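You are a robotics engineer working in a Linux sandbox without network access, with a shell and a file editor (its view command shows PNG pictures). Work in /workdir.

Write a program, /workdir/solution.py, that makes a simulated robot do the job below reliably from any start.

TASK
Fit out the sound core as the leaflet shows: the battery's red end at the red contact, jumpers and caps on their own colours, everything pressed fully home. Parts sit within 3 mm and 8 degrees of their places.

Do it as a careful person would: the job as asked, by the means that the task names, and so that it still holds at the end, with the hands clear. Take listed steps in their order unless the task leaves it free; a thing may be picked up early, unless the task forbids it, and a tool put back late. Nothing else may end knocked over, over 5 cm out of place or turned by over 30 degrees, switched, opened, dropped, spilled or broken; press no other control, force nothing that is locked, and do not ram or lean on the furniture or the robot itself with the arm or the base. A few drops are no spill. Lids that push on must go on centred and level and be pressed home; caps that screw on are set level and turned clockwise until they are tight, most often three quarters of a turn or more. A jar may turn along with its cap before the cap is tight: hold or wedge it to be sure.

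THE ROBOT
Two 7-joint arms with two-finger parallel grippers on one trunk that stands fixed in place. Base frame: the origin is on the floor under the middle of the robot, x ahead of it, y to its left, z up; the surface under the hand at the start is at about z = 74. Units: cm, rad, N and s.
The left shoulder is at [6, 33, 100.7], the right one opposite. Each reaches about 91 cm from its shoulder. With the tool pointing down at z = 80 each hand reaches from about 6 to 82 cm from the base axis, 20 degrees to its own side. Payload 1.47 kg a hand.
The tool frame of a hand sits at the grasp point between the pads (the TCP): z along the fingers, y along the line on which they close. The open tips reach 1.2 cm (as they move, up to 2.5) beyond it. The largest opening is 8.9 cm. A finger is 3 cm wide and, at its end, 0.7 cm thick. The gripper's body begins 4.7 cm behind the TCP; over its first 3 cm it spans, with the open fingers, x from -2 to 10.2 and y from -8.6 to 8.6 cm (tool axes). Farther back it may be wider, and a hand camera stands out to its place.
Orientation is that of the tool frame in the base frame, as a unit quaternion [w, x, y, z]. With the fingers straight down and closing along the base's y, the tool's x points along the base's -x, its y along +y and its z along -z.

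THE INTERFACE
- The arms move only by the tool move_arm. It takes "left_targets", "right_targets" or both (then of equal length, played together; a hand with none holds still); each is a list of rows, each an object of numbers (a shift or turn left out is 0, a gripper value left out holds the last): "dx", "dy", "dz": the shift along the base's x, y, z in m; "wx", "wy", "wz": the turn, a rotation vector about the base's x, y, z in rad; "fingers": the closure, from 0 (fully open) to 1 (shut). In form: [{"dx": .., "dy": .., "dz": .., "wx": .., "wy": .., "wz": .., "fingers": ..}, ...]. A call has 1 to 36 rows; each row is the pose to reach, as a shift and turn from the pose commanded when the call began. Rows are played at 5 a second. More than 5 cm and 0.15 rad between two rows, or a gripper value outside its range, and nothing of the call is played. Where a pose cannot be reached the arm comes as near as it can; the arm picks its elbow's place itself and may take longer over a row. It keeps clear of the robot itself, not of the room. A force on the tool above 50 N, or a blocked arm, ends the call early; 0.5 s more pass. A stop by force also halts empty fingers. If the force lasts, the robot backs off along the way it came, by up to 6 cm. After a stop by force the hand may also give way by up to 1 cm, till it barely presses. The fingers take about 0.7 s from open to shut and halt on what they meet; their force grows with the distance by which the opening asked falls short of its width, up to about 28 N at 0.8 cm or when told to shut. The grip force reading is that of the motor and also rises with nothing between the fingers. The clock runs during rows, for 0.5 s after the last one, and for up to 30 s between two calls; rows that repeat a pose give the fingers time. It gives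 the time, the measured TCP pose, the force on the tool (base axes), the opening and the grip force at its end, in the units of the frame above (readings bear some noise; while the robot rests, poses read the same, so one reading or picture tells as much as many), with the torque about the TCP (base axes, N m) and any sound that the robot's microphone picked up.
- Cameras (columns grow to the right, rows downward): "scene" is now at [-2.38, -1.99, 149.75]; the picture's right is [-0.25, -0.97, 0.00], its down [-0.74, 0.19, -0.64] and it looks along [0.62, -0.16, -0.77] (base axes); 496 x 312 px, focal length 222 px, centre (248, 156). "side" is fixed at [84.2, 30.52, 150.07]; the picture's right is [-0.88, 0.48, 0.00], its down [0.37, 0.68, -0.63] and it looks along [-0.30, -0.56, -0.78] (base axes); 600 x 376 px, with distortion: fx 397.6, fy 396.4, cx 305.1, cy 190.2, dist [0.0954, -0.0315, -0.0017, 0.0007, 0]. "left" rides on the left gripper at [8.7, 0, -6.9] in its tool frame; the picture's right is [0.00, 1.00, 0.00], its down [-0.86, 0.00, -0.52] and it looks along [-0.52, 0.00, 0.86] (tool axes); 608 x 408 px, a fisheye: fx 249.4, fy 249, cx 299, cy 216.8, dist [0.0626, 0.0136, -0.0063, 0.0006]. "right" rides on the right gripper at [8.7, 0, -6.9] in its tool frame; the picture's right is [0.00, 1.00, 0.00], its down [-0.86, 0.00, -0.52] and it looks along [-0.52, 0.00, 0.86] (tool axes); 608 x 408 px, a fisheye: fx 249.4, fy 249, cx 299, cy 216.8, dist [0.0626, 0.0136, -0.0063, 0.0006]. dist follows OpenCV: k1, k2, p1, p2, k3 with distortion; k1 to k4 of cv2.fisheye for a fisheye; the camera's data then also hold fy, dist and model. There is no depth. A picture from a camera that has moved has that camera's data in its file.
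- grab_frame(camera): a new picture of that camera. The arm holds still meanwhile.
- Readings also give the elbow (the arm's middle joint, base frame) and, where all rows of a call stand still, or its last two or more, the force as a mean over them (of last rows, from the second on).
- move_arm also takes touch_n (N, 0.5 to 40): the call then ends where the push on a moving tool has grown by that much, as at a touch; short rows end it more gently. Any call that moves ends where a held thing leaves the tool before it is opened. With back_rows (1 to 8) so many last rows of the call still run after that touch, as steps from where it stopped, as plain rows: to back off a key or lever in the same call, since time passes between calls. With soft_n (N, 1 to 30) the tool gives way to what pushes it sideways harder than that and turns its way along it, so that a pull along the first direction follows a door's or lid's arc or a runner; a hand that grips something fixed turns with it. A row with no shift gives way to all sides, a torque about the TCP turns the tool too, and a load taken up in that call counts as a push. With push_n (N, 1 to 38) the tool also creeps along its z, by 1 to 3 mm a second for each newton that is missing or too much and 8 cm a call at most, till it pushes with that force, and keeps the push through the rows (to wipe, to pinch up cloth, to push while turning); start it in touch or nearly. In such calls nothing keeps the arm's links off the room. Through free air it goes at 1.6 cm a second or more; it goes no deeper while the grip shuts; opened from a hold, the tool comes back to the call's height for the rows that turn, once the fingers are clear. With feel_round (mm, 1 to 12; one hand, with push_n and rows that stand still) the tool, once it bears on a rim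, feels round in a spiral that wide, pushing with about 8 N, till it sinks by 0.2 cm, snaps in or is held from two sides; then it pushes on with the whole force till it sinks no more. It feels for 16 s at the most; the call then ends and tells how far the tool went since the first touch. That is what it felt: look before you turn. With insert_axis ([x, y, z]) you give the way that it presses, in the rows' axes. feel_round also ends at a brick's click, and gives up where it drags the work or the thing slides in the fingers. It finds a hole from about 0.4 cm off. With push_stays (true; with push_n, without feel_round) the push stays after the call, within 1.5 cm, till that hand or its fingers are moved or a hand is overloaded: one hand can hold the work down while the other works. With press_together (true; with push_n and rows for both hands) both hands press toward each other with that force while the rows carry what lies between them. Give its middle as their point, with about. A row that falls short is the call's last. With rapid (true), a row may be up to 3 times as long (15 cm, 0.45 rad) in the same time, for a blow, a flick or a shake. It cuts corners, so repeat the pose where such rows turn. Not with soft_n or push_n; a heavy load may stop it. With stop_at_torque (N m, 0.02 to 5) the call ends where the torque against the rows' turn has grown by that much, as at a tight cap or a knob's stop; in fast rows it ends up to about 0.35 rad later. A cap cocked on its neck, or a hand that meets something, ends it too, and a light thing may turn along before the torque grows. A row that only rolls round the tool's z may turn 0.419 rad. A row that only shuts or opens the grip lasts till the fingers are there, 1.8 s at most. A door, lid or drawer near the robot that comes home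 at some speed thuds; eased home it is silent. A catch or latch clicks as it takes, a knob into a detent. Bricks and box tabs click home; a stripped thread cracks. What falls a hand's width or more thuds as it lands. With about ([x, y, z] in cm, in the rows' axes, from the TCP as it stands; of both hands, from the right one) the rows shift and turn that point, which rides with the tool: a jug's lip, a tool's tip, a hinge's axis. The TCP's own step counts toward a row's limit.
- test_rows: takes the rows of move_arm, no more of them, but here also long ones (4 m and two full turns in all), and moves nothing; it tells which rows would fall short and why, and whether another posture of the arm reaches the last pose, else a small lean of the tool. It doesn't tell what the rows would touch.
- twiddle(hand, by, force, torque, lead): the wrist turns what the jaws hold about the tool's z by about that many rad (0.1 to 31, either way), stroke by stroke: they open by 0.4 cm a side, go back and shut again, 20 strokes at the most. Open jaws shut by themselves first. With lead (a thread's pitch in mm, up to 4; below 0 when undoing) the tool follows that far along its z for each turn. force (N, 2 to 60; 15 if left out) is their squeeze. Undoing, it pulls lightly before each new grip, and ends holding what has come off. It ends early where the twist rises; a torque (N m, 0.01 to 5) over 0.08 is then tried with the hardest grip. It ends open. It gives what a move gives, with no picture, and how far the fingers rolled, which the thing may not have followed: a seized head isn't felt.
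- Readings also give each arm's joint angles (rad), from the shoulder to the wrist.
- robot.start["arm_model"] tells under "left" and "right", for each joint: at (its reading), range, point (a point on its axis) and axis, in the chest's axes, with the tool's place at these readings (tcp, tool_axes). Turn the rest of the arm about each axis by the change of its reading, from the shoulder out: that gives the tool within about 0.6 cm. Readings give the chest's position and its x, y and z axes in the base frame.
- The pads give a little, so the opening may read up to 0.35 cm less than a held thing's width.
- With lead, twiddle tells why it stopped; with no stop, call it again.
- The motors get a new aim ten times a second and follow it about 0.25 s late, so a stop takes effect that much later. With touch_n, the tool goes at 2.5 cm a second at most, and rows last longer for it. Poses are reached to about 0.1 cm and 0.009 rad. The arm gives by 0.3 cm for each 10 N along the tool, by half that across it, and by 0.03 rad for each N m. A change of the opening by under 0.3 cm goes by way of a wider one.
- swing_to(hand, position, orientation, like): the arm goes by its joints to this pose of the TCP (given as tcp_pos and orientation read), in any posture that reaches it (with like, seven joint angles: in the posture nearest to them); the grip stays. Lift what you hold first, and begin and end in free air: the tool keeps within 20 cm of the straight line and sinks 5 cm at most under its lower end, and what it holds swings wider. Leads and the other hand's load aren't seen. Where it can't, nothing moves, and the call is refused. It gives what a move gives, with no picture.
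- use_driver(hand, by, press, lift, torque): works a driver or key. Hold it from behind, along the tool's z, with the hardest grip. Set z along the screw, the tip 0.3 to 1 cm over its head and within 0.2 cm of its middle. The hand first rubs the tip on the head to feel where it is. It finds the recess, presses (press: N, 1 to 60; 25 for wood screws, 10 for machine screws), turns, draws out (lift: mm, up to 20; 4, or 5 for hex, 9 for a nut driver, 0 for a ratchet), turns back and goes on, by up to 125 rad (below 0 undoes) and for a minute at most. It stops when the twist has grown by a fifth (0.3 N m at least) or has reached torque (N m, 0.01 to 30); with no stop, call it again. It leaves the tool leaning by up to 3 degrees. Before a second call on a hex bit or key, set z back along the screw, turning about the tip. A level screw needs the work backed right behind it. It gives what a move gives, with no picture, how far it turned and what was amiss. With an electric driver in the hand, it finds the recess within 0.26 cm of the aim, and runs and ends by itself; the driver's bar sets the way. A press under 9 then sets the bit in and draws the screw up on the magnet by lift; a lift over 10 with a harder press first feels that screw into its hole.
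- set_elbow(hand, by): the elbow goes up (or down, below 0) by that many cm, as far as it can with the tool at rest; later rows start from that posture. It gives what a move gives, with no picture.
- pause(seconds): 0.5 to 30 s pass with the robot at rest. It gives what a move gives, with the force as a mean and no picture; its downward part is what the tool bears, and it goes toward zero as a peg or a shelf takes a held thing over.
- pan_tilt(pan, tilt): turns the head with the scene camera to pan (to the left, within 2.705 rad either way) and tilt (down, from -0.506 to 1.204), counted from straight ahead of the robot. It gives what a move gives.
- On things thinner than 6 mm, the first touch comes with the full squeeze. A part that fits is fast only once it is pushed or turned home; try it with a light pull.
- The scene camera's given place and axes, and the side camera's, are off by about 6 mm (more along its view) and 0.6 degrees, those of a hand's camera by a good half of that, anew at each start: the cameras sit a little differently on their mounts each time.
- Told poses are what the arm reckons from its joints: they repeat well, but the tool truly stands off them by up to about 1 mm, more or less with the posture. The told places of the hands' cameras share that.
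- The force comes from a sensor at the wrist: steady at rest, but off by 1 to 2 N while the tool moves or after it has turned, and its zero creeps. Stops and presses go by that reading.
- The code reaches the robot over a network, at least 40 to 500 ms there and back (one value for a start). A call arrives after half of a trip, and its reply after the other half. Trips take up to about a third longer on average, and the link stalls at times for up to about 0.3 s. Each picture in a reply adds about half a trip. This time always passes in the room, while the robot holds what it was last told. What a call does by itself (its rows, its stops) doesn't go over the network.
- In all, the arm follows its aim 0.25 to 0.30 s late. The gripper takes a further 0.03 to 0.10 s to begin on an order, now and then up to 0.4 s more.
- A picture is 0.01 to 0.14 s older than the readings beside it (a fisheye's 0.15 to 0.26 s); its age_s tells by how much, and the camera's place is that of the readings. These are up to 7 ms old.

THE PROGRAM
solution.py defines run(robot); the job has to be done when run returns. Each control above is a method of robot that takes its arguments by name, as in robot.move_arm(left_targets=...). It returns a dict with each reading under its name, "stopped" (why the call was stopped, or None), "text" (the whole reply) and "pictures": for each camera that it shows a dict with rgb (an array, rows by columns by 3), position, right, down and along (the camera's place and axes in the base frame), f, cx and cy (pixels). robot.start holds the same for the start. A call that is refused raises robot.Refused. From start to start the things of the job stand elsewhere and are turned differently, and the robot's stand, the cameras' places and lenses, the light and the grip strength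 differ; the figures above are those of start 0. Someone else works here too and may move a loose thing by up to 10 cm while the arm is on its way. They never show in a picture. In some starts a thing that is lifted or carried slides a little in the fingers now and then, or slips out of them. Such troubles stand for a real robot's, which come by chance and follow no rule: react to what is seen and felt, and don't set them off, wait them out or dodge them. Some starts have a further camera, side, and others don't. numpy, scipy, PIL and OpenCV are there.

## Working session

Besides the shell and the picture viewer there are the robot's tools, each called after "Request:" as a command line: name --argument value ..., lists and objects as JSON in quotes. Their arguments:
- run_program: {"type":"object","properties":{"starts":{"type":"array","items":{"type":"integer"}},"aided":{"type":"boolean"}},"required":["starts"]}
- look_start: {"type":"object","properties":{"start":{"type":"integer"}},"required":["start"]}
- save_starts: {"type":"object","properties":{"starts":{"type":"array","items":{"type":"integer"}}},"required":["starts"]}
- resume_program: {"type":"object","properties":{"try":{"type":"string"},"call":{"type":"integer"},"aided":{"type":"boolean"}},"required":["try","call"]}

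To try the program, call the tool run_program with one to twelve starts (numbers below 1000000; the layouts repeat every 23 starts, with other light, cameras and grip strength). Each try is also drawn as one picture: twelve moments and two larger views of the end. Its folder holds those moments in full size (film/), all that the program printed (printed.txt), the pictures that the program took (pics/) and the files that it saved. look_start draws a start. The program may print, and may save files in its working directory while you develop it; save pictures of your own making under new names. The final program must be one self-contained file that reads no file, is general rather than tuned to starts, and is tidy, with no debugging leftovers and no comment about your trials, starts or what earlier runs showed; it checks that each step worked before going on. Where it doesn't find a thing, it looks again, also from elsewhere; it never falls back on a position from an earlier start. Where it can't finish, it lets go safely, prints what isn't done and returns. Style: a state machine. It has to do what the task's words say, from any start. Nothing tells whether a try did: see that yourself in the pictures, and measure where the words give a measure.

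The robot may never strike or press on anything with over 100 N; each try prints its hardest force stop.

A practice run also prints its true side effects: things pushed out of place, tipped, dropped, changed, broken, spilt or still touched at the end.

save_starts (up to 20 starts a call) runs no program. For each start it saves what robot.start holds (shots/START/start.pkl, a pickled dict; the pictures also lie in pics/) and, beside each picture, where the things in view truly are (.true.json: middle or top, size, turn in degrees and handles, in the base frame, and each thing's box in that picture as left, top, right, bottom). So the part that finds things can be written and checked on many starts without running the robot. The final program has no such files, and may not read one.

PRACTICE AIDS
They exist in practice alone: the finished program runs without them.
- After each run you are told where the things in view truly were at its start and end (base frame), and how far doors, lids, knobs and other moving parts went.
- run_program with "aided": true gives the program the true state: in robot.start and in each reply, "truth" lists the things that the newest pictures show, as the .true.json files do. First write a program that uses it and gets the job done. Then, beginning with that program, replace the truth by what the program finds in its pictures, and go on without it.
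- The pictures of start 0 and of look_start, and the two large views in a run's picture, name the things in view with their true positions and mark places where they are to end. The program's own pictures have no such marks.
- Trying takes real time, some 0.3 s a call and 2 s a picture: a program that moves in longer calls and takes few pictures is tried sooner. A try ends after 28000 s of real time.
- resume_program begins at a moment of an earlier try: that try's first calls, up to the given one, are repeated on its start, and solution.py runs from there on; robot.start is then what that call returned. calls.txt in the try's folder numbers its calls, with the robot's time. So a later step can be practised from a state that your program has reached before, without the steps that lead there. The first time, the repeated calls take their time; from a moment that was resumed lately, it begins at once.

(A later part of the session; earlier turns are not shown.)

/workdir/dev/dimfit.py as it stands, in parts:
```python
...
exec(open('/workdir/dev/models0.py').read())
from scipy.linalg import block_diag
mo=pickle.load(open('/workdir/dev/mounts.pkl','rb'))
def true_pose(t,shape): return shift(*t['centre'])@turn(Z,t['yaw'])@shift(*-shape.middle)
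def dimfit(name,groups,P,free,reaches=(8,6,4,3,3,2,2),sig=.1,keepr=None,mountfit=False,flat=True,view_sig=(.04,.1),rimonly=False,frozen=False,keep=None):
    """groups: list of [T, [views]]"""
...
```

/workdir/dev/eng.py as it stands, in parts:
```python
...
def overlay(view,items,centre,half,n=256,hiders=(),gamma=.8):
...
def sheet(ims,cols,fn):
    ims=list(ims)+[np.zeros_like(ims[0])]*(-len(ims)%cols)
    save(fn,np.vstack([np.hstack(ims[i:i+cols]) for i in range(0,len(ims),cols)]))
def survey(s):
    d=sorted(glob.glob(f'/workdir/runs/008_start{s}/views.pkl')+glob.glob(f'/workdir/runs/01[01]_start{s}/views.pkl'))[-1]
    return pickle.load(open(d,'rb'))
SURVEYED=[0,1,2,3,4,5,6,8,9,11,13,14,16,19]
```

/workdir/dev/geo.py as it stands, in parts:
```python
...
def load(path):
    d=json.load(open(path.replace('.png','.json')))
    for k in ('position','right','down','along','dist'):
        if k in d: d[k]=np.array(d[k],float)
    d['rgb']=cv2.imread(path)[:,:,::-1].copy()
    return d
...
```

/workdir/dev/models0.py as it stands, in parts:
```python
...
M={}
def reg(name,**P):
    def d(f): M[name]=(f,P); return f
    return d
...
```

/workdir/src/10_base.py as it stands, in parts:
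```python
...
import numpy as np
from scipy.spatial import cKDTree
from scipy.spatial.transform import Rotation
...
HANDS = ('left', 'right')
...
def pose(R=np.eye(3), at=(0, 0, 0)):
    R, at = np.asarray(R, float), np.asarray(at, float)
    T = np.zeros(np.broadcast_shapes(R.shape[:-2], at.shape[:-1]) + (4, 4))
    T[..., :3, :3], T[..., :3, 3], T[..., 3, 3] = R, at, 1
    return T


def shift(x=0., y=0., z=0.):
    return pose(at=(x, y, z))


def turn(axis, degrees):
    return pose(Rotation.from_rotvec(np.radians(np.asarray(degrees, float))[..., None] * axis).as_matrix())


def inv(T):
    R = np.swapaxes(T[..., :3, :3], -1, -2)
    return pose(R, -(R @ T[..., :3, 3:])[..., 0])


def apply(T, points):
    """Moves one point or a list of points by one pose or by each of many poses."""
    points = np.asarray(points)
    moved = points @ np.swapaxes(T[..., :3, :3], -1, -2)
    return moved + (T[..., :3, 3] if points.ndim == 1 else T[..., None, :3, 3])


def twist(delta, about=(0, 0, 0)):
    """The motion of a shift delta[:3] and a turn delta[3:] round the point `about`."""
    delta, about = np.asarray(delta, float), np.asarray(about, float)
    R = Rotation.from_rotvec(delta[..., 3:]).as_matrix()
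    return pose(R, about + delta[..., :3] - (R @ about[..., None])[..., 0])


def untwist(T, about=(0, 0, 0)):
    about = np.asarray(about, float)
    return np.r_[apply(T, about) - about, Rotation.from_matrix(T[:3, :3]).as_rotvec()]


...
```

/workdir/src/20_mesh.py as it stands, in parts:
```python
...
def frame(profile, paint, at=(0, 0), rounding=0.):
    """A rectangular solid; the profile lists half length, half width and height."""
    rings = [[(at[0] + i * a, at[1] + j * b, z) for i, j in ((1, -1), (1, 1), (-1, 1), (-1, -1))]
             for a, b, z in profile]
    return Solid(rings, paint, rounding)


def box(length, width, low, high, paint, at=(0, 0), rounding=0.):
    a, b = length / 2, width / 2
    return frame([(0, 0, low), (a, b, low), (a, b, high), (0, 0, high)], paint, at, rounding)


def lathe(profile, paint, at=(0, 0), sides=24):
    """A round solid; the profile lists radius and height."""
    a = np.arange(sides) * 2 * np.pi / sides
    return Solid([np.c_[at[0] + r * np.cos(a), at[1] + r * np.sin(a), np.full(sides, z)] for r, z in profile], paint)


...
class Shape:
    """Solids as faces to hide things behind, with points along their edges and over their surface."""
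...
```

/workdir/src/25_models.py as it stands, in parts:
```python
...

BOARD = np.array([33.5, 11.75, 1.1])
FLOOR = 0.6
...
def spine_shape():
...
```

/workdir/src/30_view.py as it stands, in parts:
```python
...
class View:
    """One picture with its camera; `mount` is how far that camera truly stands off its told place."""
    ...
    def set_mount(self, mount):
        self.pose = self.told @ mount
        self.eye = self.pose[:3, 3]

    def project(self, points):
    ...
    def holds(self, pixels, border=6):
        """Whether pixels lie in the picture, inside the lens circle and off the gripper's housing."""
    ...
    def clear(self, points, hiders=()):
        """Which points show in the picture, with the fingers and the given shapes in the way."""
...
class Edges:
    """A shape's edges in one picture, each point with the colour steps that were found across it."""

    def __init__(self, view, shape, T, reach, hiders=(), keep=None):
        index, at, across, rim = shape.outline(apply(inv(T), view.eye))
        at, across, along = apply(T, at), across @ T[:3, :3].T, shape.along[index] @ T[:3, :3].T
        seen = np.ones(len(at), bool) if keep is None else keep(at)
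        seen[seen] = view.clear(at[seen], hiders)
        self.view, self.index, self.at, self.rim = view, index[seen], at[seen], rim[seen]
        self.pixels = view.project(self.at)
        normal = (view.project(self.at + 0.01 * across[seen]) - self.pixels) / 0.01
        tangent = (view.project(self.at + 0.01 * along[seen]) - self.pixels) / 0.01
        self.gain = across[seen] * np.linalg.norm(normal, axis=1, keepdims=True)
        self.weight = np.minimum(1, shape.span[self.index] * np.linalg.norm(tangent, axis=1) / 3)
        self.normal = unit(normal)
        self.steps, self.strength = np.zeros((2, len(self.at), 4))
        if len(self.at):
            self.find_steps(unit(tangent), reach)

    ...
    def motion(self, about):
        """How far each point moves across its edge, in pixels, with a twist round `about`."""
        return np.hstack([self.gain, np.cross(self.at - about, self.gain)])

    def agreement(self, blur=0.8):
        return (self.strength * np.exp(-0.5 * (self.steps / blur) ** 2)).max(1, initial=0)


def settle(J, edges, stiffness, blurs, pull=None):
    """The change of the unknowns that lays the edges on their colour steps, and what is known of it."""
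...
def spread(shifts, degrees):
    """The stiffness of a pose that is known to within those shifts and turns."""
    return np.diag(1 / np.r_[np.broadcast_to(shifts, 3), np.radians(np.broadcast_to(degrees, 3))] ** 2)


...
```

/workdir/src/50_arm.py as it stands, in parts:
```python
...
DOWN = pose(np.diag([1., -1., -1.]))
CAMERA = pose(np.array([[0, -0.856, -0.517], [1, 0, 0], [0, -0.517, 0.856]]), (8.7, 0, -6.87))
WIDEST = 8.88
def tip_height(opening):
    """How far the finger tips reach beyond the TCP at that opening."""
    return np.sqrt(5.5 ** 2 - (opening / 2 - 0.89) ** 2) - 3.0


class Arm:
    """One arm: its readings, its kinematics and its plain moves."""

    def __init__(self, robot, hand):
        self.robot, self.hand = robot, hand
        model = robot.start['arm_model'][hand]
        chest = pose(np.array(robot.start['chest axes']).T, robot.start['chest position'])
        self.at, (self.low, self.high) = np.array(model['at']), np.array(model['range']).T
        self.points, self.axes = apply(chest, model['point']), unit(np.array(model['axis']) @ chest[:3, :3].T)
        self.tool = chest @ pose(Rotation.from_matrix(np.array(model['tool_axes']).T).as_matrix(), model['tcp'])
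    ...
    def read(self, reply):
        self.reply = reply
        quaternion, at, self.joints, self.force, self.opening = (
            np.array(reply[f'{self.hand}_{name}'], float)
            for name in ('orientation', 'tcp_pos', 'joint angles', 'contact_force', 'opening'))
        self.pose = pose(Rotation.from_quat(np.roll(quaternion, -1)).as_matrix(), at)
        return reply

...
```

View /workdir/pics/a.png

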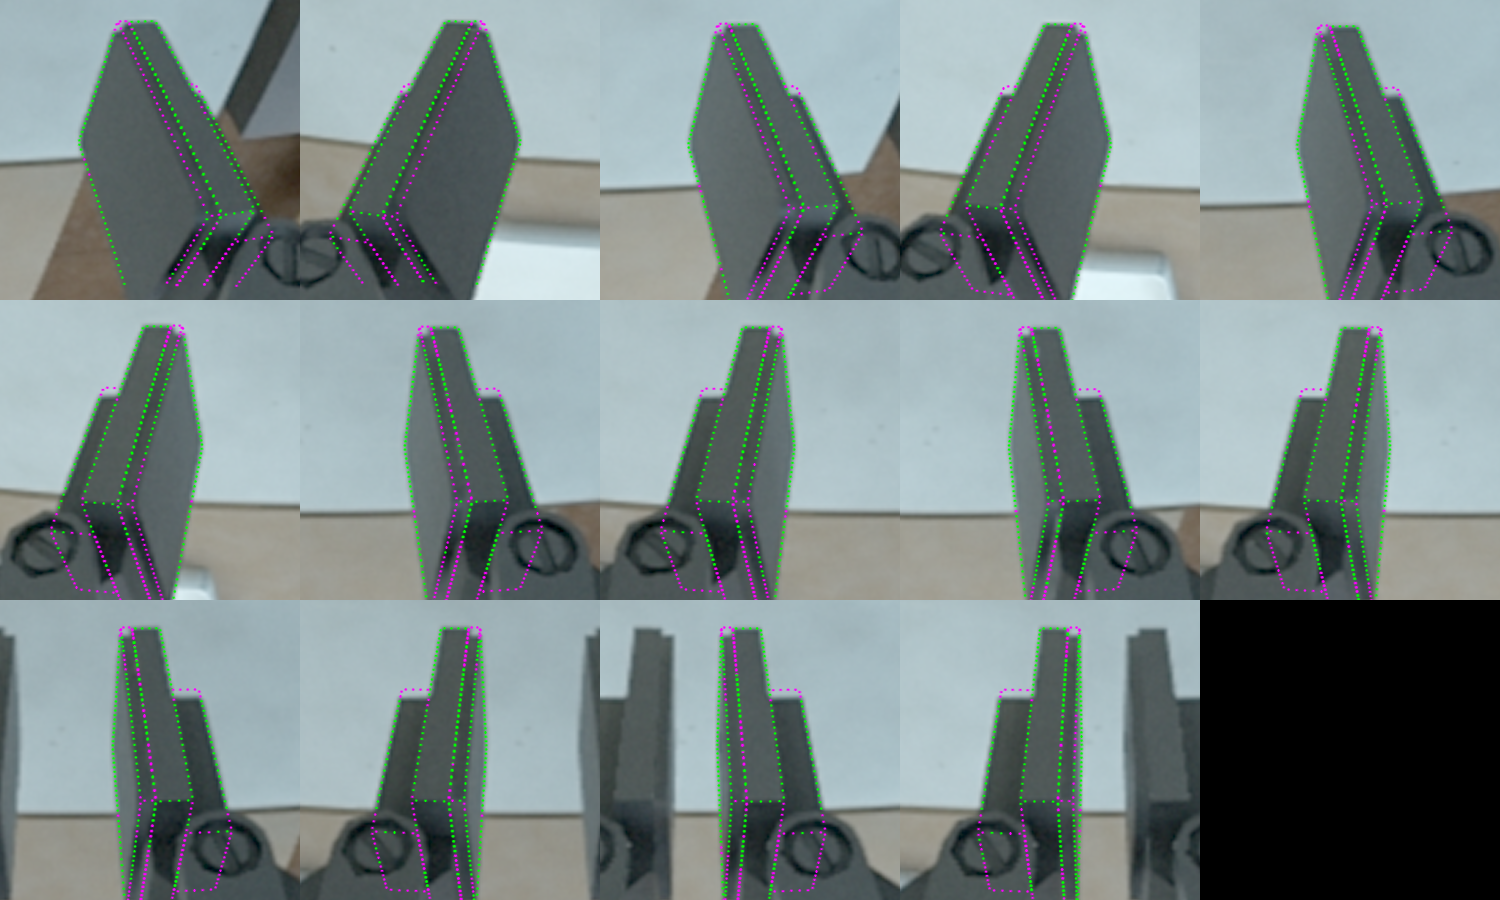

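```bash
cd /workdir; cat >> src/25_models.py <<'E'


def finger_shape():
    """The end of one finger: its pad faces -y and its tip lies at z = 0."""
    return Shape([box(2.86, 0.2, -3.75, -0.07, 'black', (0, 0.1)), box(3.0, 0.5, -3.8, 0, 'black', (0, 0.45)),
                  box(1.6, 0.63, -3.8, -1.0, 'black', (0, 1.015))], 0.2, 1.)


SPINE, FINGER = spine_shape(), finger_shape()
PLATE = Shape([box(2 * BOARD[0], 2 * BOARD[1], -BOARD[2], 0, 'tan')], 0.5, 5.)
KNUCKLE = Shape([frame([(0, 0, -9), (1.3, 3.6, -9), (1.3, 1.1, -3.3), (0, 0, -3.3)], 'black', (0, 1.3))], 9., 9.)
E
cat >> src/42_board.py <<'E'


def calibrate(views, arms, spine):
    """Finds the spine's pose together with how each hand camera truly sits, from pictures of the bare spine."""
    first = spine
    stiffness = block_diag(spread((2, 2, 0.05), (0.05, 0.05, 5)), *[spread(0.25, 0.4)] * 2, *[spread(0.02, 0.05)] * len(views))
    for reach, shapes in ((24, [PLATE]), (14, [PLATE]), (8, [PLATE]), (5, [PLATE, FINGER]), (4, [PLATE, SPINE, FINGER]),
                          (3, [SPINE, FINGER]), (2, [SPINE, FINGER]), (2, [SPINE, FINGER])):
        edges, rows = [], []
        for k, view in enumerate(views):
            view.set_mount(arms[view.hand].mount)
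            things = [(shape, spine) for shape in shapes if shape is not FINGER]
            for shape, T in things + [item for item in view.hiders if item[0] in shapes]:
                if shape is FINGER:
                    found = Edges(view, shape, T, reach, keep=lambda at: apply(inv(T), at)[:, 2] > -2.6, own=True)
                    found.weight *= found.rim
                else:
                    found = Edges(view, shape, T, reach, keep=lambda at: np.linalg.norm(at - view.eye, axis=1) < 30)
                J = np.zeros((len(found.at), len(views) + 3, 6))
                J[:, 1 + HANDS.index(view.hand)] = -found.motion(view.eye) @ np.kron(np.eye(2), view.pose[:3, :3])
                if shape is not FINGER:
                    J[:, 0], J[:, 3 + k] = found.motion(spine[:3, 3]), found.motion(view.eye)
                edges.append(found)
                rows.append(J.reshape(len(J), len(stiffness)))
        pull = np.r_[untwist(first @ inv(spine), spine[:3, 3]), np.ravel([-untwist(arms[hand].mount) for hand in HANDS]),
                     np.zeros(6 * len(views))]
        delta = settle(np.vstack(rows), edges, 4 * stiffness, (reach / 2.5, reach / 3.5), pull)[0].reshape(-1, 6)
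        spine = twist(delta[0], spine[:3, 3]) @ spine
        for hand, change in zip(HANDS, delta[1:]):
            arms[hand].mount = arms[hand].mount @ twist(change)
    for view in views:
        view.set_mount(arms[view.hand].mount)
    return spine, np.concatenate([found.agreement() for found in edges]).mean()
E
python - <<'E'
s=open('src/10_base.py').read()
s=s.replace("from scipy.spatial import cKDTree","from scipy.linalg import block_diag\nfrom scipy.spatial import cKDTree")
open('src/10_base.py','w').write(s)
s=open('src/30_view.py').read()
s=s.replace("""    def __init__(self, view, shape, T, reach, hiders=(), keep=None):""","""    def __init__(self, view, shape, T, reach, hiders=(), keep=None, own=False):""")
s=s.replace("""        seen[seen] = view.clear(at[seen], hiders)
""","""        seen[seen] = view.holds(view.project(at[seen])) if own else view.clear(at[seen], hiders)
""")
open('src/30_view.py','w').write(s)
s=open('src/50_arm.py').read()
s=s.replace("""class Arm:
""","""def hand_view(picture, hand, mount, opening):
    \"\"\"A hand camera's picture, with the tool's pose and the fingers that stand in it.\"\"\"
    view = View(picture, mount, hand)
    view.tool = view.told @ inv(CAMERA)
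    view.hiders = [(shape, view.tool @ turn(Z, side) @ shift(0, opening / 2, tip_height(opening)))
                   for shape in (FINGER, KNUCKLE) for side in (0, 180)]
    return view


class Arm:
""").replace("CAMERA = pose(np.array([[0, -0.856, -0.517], [1, 0, 0], [0, -0.517, 0.856]]), (8.7, 0, -6.87))","CAMERA = shift(8.7, 0, -6.87) @ turn(Y, -31.1) @ turn(Z, 90)")
open('src/50_arm.py','w').write(s)
E
cd dev; cat > cal1.py <<'E'
from eng import *
from types import SimpleNamespace as NS
out={}
for s in SURVEYED:
    S,V=survey(s); arms={h:NS(mount=np.eye(4)) for h in HANDS}
    vs=[hand_view(v,v['hand'],np.eye(4),v['opening']) for v in V]
    t=time.time(); S,a=calibrate(vs,arms,S)
    print(s,S[:3,3],np.degrees(untwist(S@turn(Z,90))[3:]),round(a,2),*[np.r_[untwist(arms[h].mount)[:3],np.degrees(untwist(arms[h].mount)[3:])].round(2) for h in HANDS],round(time.time()-t,1))
    out[s]=(S,{h:arms[h].mount for h in HANDS})
pickle.dump(out,open('cal.pkl','wb'))
E
python cal1.py
```

```text
0 [ 60.766 -15.527  75.055] [-0.003  0.014 -0.077] 0.46 [-0.02  0.1   0.02 -0.19 -0.05 -0.03] [-0.16  0.07 -0.19 -0.04  0.16 -0.25] 3.1
1 [ 60.746 -10.469  74.988] [-0.063  0.007 -0.147] 0.43 [ 0.13  0.36 -0.83  0.1  -0.72 -0.08] [ 0.12  0.07  0.5  -0.23  0.16  0.2 ] 3.0
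2 [60.818 -5.599 75.144] [-0.006 -0.006  0.039] 0.48 [-0.16  0.16 -0.08  0.21 -0.41 -0.03] [ 0.23  0.17 -0.23 -0.34  0.19 -0.04] 2.9
3 [60.786  9.955 75.05 ] [ 0.042  0.002 -0.055] 0.49 [-0.52  0.1   0.39 -0.19 -0.05  0.05] [-0.09  0.08 -0.5  -0.18  0.07 -0.21] 2.7
4 [60.802 -0.498 75.106] [ 0.006 -0.002 -0.176] 0.49 [-0.15 -0.13 -0.75 -0.05 -0.19  0.19] [ 0.33  0.11  0.24 -0.03  0.79 -0.14] 2.8
5 [ 65.813 -15.536  75.095] [ 0.015  0.003 -0.124] 0.44 [-0.24  0.38  0.11 -0.02  0.28 -0.01] [-0.13  0.14  0.31  0.15  0.74 -0.05] 3.2
6 [ 60.786 -15.645  75.096] [-0.082 -0.008 -0.006] 0.39 [-0.04  0.2   0.19  0.05 -0.13 -0.16] [-0.3   0.    0.82 -0.05  0.03  0.22] 3.8
8 [ 60.767 -14.966  75.082] [ 0.032 -0.006 -0.136] 0.51 [-0.19  0.07  0.3  -0.57  0.09  0.14] [ 0.01 -0.04  0.5   0.16  0.08  0.63] 3.5
9 [60.788 -5.572 75.105] [ 0.03  -0.001 -0.086] 0.46 [ 0.35  0.06  0.33  0.22 -0.01 -0.02] [-0.25  0.45  0.43 -0.42  0.43  0.02] 3.2
11 [ 60.801 -10.785  75.105] [-0.035  0.005 -0.205] 0.43 [ 0.12  0.21 -0.02 -0.36 -0.29  0.15] [-0.    0.15 -0.04 -0.26  0.53  0.29] 2.7
13 [ 60.751 -15.574  75.129] [-0.031  0.008  0.058] 0.45 [ 0.61  0.09 -0.06 -0.16 -0.02  0.1 ] [-0.17  0.14 -0.03 -0.07  0.24  0.39] 2.8
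14 [60.89  -9.77  75.204] [ 0.032  0.014 -0.153] 0.37 [ 0.47  0.13 -0.19 -0.81 -0.3   0.13] [-0.13  0.36  0.92  0.57  0.23  0.26] 2.6
16 [60.776  0.005 75.12 ] [ 0.055  0.007 -0.126] 0.51 [ 0.07 -0.07  0.62  0.06 -0.25  0.01] [ 0.18  0.31 -0.02  0.11  0.01  0.23] 3.0
19 [ 60.667 -20.44   75.112] [ 0.012  0.018 -0.131] 0.46 [ 0.37 -0.26  0.18 -0.41  0.43  0.19] [-0.1   0.11  0.12 -0.01  0.37 -0.04] 2.8
```

```bash
cd /workdir/dev; cat >> eng.py <<'E'
def full(view,items,scale=1.25,own=False):
    im=cv2.resize(view.rgb,None,fx=scale,fy=scale,interpolation=cv2.INTER_CUBIC).clip(0,255).astype(np.uint8)
    for shape,T in items:
        e=Edges(view,shape,T,2,own=own); a=e.agreement()
        for p,g in zip((e.pixels+.5)*scale-.5,a): cv2.circle(im,(int(p[0]*16),int(p[1]*16)),9,(0,255,0) if g>.4 else (255,0,255),-1,cv2.LINE_AA,4)
    return im
def calibrated(s):
    S,m=pickle.load(open('/workdir/dev/cal.pkl','rb'))[s]
    return S,[hand_view(v,v['hand'],m[v['hand']],v['opening']) for v in survey(s)[1]]
E
python -c "
from eng import *
S,vs=calibrated(6)
sheet([full(vs[i],[(PLATE,S),(SPINE,S)]) for i in (3,5,13,14)],2,'/workdir/pics/a.png')"
```

```text
(no output)
```

View /workdir/pics/a.png

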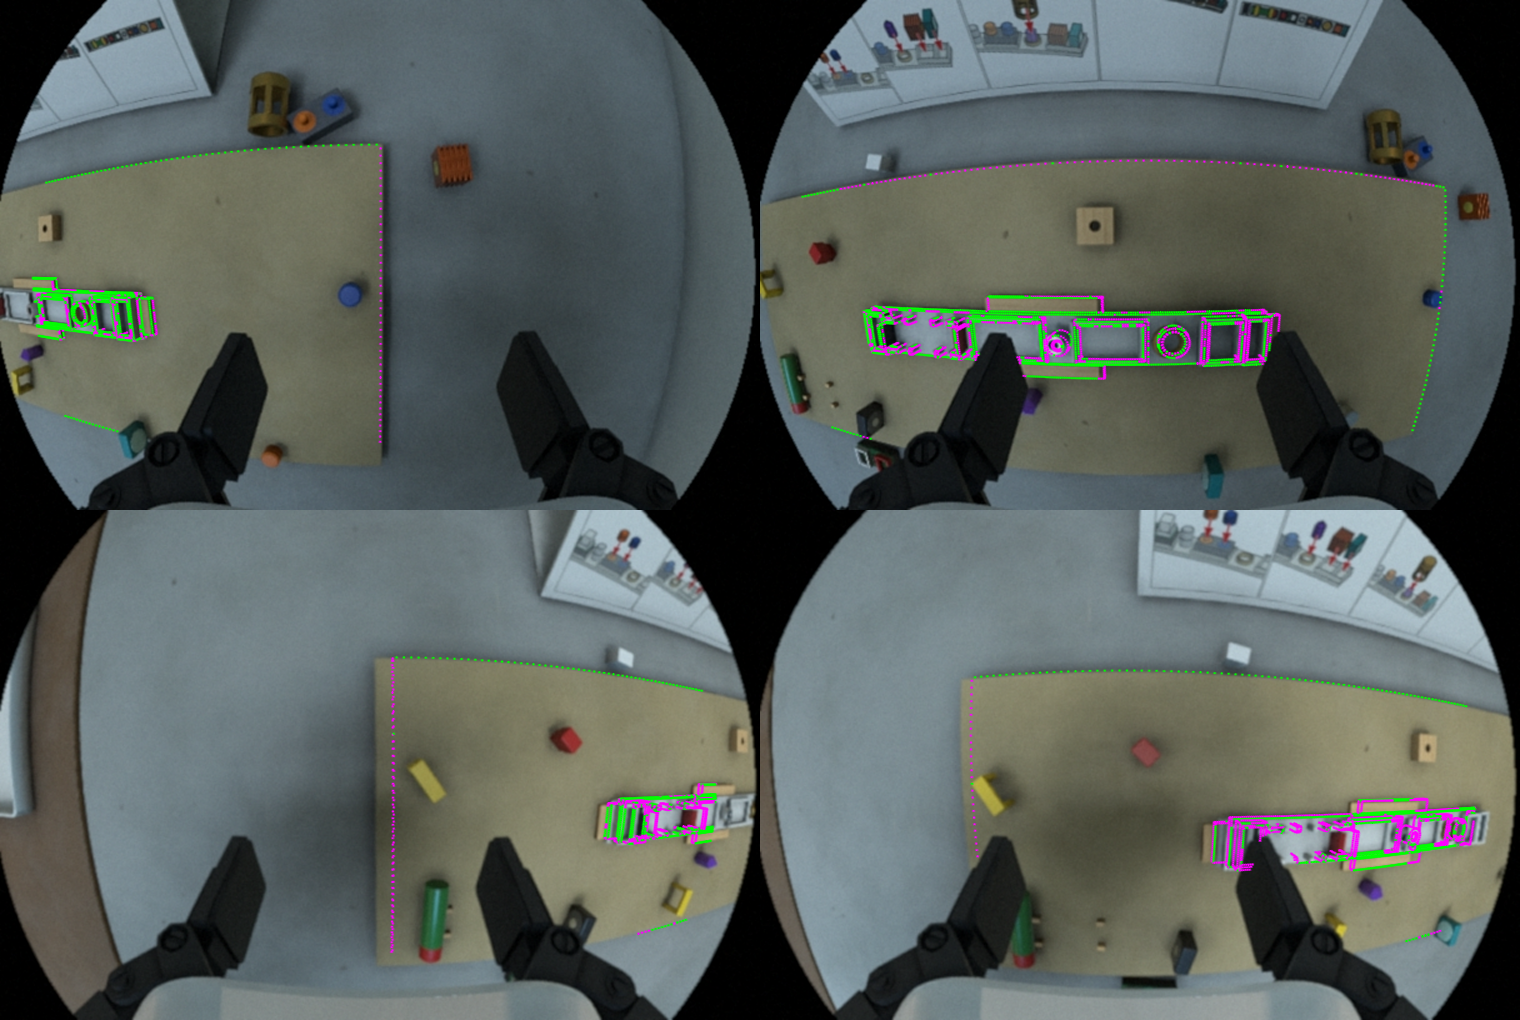

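```bash
cd /workdir/dev; sed -i 's/BOARD = np.array(\[33.5, 11.75, 1.1\])/BOARD = np.array([34.0, 11.75, 1.1])/' ../src/25_models.py; python cal1.py; cat >> models0.py <<'E'
@reg('board',a=34.,b=11.75,x0=0.,y0=0.,h=1.1,bx=3.8,by=7.2,bw=2.2,bh=1.,hr=.3,px=-26.,py=-7.8,pa=2.4,pb=1.1,pw=.4,ph=.5)
def _(a,b,x0,y0,h,bx,by,bw,bh,hr,px,py,pa,pb,pw,ph):
    return [box(2*a,2*b,-h,0,'tan',(x0,y0)),box(bw,bw,0,bh,'wood',(bx,by)),lathe([(hr+.02,bh),(hr,bh),(0,bh)],['wood','black'],(bx,by))]+[box(pw,pw,0,ph,'wood',(px+i*pa,py+j*pb)) for i in(1,-1) for j in(1,-1)]
E
cat > b1.py <<'E'
from dimfit import *
for s in (1,2,5,16):
    S,vs=calibrated(s); P=M['board'][1]
    P,sh,res,_=dimfit('board',[[S,vs]],P,list(P),reaches=(5,4,3,2,2),frozen=True,view_sig=(.01,.01),keepr=28,sig=.5)
sheet([overlay(v,[(sh,T)],apply(S,np.array(c)),4,300) for c,ii in(((-26,-7.8,0),(10,11,12,14,15)),((3.8,7.2,.5),(0,5,6,7,15))) for v,T in [res[i] for i in ii]],5,'/workdir/pics/a.png')
E
python b1.py
```

```text
0 [ 60.766 -15.174  74.99 ] [-0.028  0.025 -0.097] 0.6 [-0.05  0.13  0.01  0.04  0.15  0.01] [-0.09  0.1  -0.21  0.13 -0.2  -0.3 ] 3.1
1 [ 60.778 -10.17   74.98 ] [-0.004  0.014  0.001] 0.53 [ 0.04  0.48 -0.99  0.33 -0.41 -0.2 ] [0.09 0.12 0.46 0.17 0.24 0.04] 3.1
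2 [60.835 -5.238 75.062] [-0.016  0.013  0.066] 0.64 [-0.19  0.16 -0.07  0.31 -0.26 -0.01] [ 0.29  0.24 -0.26  0.12 -0.13 -0.15] 2.9
3 [60.778  9.774 75.003] [ 0.037  0.014 -0.047] 0.59 [-0.57  0.13  0.39  0.03  0.19  0.1 ] [-0.1   0.1  -0.51 -0.08  0.05 -0.28] 3.3
4 [60.816 -0.193 75.013] [-0.016  0.012 -0.176] 0.62 [-0.14 -0.14 -0.74  0.06 -0.2   0.24] [ 0.39  0.17  0.21  0.42  0.48 -0.22] 3.0
5 [ 65.823 -15.232  75.052] [-0.017  0.007 -0.174] 0.55 [-0.24  0.4   0.12  0.19  0.34  0.04] [-0.08  0.18  0.28  0.34  0.47 -0.04] 3.0
6 [ 60.831 -15.211  75.052] [-0.013  0.002 -0.075] 0.55 [ 0.16 -0.08 -0.32 -0.12 -0.04 -0.06] [-0.23  0.1   0.74  0.5  -0.36  0.15] 2.7
8 [ 60.778 -15.21   75.012] [-0.026  0.011 -0.149] 0.62 [-0.23  0.12  0.27 -0.2   0.34  0.25] [ 0.03 -0.06  0.51  0.17  0.02  0.64] 3.1
9 [60.799 -5.168 75.016] [-0.027  0.011 -0.099] 0.59 [0.32 0.07 0.33 0.49 0.2  0.09] [-0.2   0.5   0.39 -0.05  0.13 -0.06] 3.0
11 [ 60.825 -10.201  74.983] [-0.054  0.016 -0.069] 0.57 [ 0.03  0.23 -0.01 -0.17  0.1   0.1 ] [ 0.04  0.25 -0.11  0.41  0.22  0.05] 3.0
13 [ 60.764 -15.173  75.038] [0.005 0.018 0.072] 0.59 [ 0.58  0.08 -0.06 -0.12  0.11  0.1 ] [-0.11  0.21 -0.08  0.4  -0.08  0.28] 3.2
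14 [ 60.825 -10.207  75.056] [-0.017  0.023 -0.293] 0.53 [ 0.46  0.12 -0.13 -0.63 -0.08  0.42] [-0.3   0.31  0.52  0.52  0.12  0.26] 3.0
16 [60.777 -0.252 75.083] [ 0.043  0.014 -0.141] 0.63 [ 0.04 -0.03  0.6   0.33 -0.04  0.08] [ 0.18  0.31 -0.01  0.1   0.    0.24] 3.1
19 [ 60.695 -20.2    75.014] [-0.042  0.012 -0.171] 0.51 [ 0.46 -0.16  0.13  0.1   0.09  0.45] [-0.06  0.12  0.12  0.21  0.15 -0.07] 3.2
board agree 0.64 a=33.956 b=11.937 x0=0.018 y0=-0.015 h=0.381? bx=3.983 by=7.475 bw=2.308 bh=1.102 hr=0.319 px=-25.928? py=-7.465? pa=2.510? pb=1.120? pw=0.507? ph=0.425?
 view corr rms [0.004 0.002 0.002 0.    0.    0.   ] mount [-0. -0. -0. -0. -0.  0.]
board agree 0.74 a=33.998 b=11.957 x0=0.010 y0=-0.003 h=0.617? bx=4.006 by=7.498 bw=2.306 bh=1.078 hr=0.322 px=-25.971 py=-7.500 pa=2.507 pb=1.122 pw=0.464? ph=0.646?
 view corr rms [0.004 0.002 0.002 0.    0.    0.   ] mount [ 0.  0. -0. -0. -0.  0.]
board agree 0.67 a=33.936 b=11.955 x0=-0.012 y0=0.000 h=0.510? bx=3.996 by=7.500 bw=2.325 bh=1.014 hr=0.289? px=-25.947? py=-7.514 pa=2.541? pb=1.120 pw=0.444? ph=0.619?
 view corr rms [0.004 0.001 0.001 0.    0.    0.   ] mount [ 0.  0. -0. -0. -0. -0.]
board agree 0.78 a=33.932 b=11.938 x0=-0.020 y0=-0.010 h=0.499? bx=3.966 by=7.467 bw=2.285 bh=1.131 hr=0.322 px=-25.923? py=-7.531 pa=2.494? pb=1.122 pw=0.458? ph=0.628?
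 view corr rms [0.004 0.002 0.002 0.    0.    0.   ] mount [-0. -0. -0.  0. -0. -0.]
```

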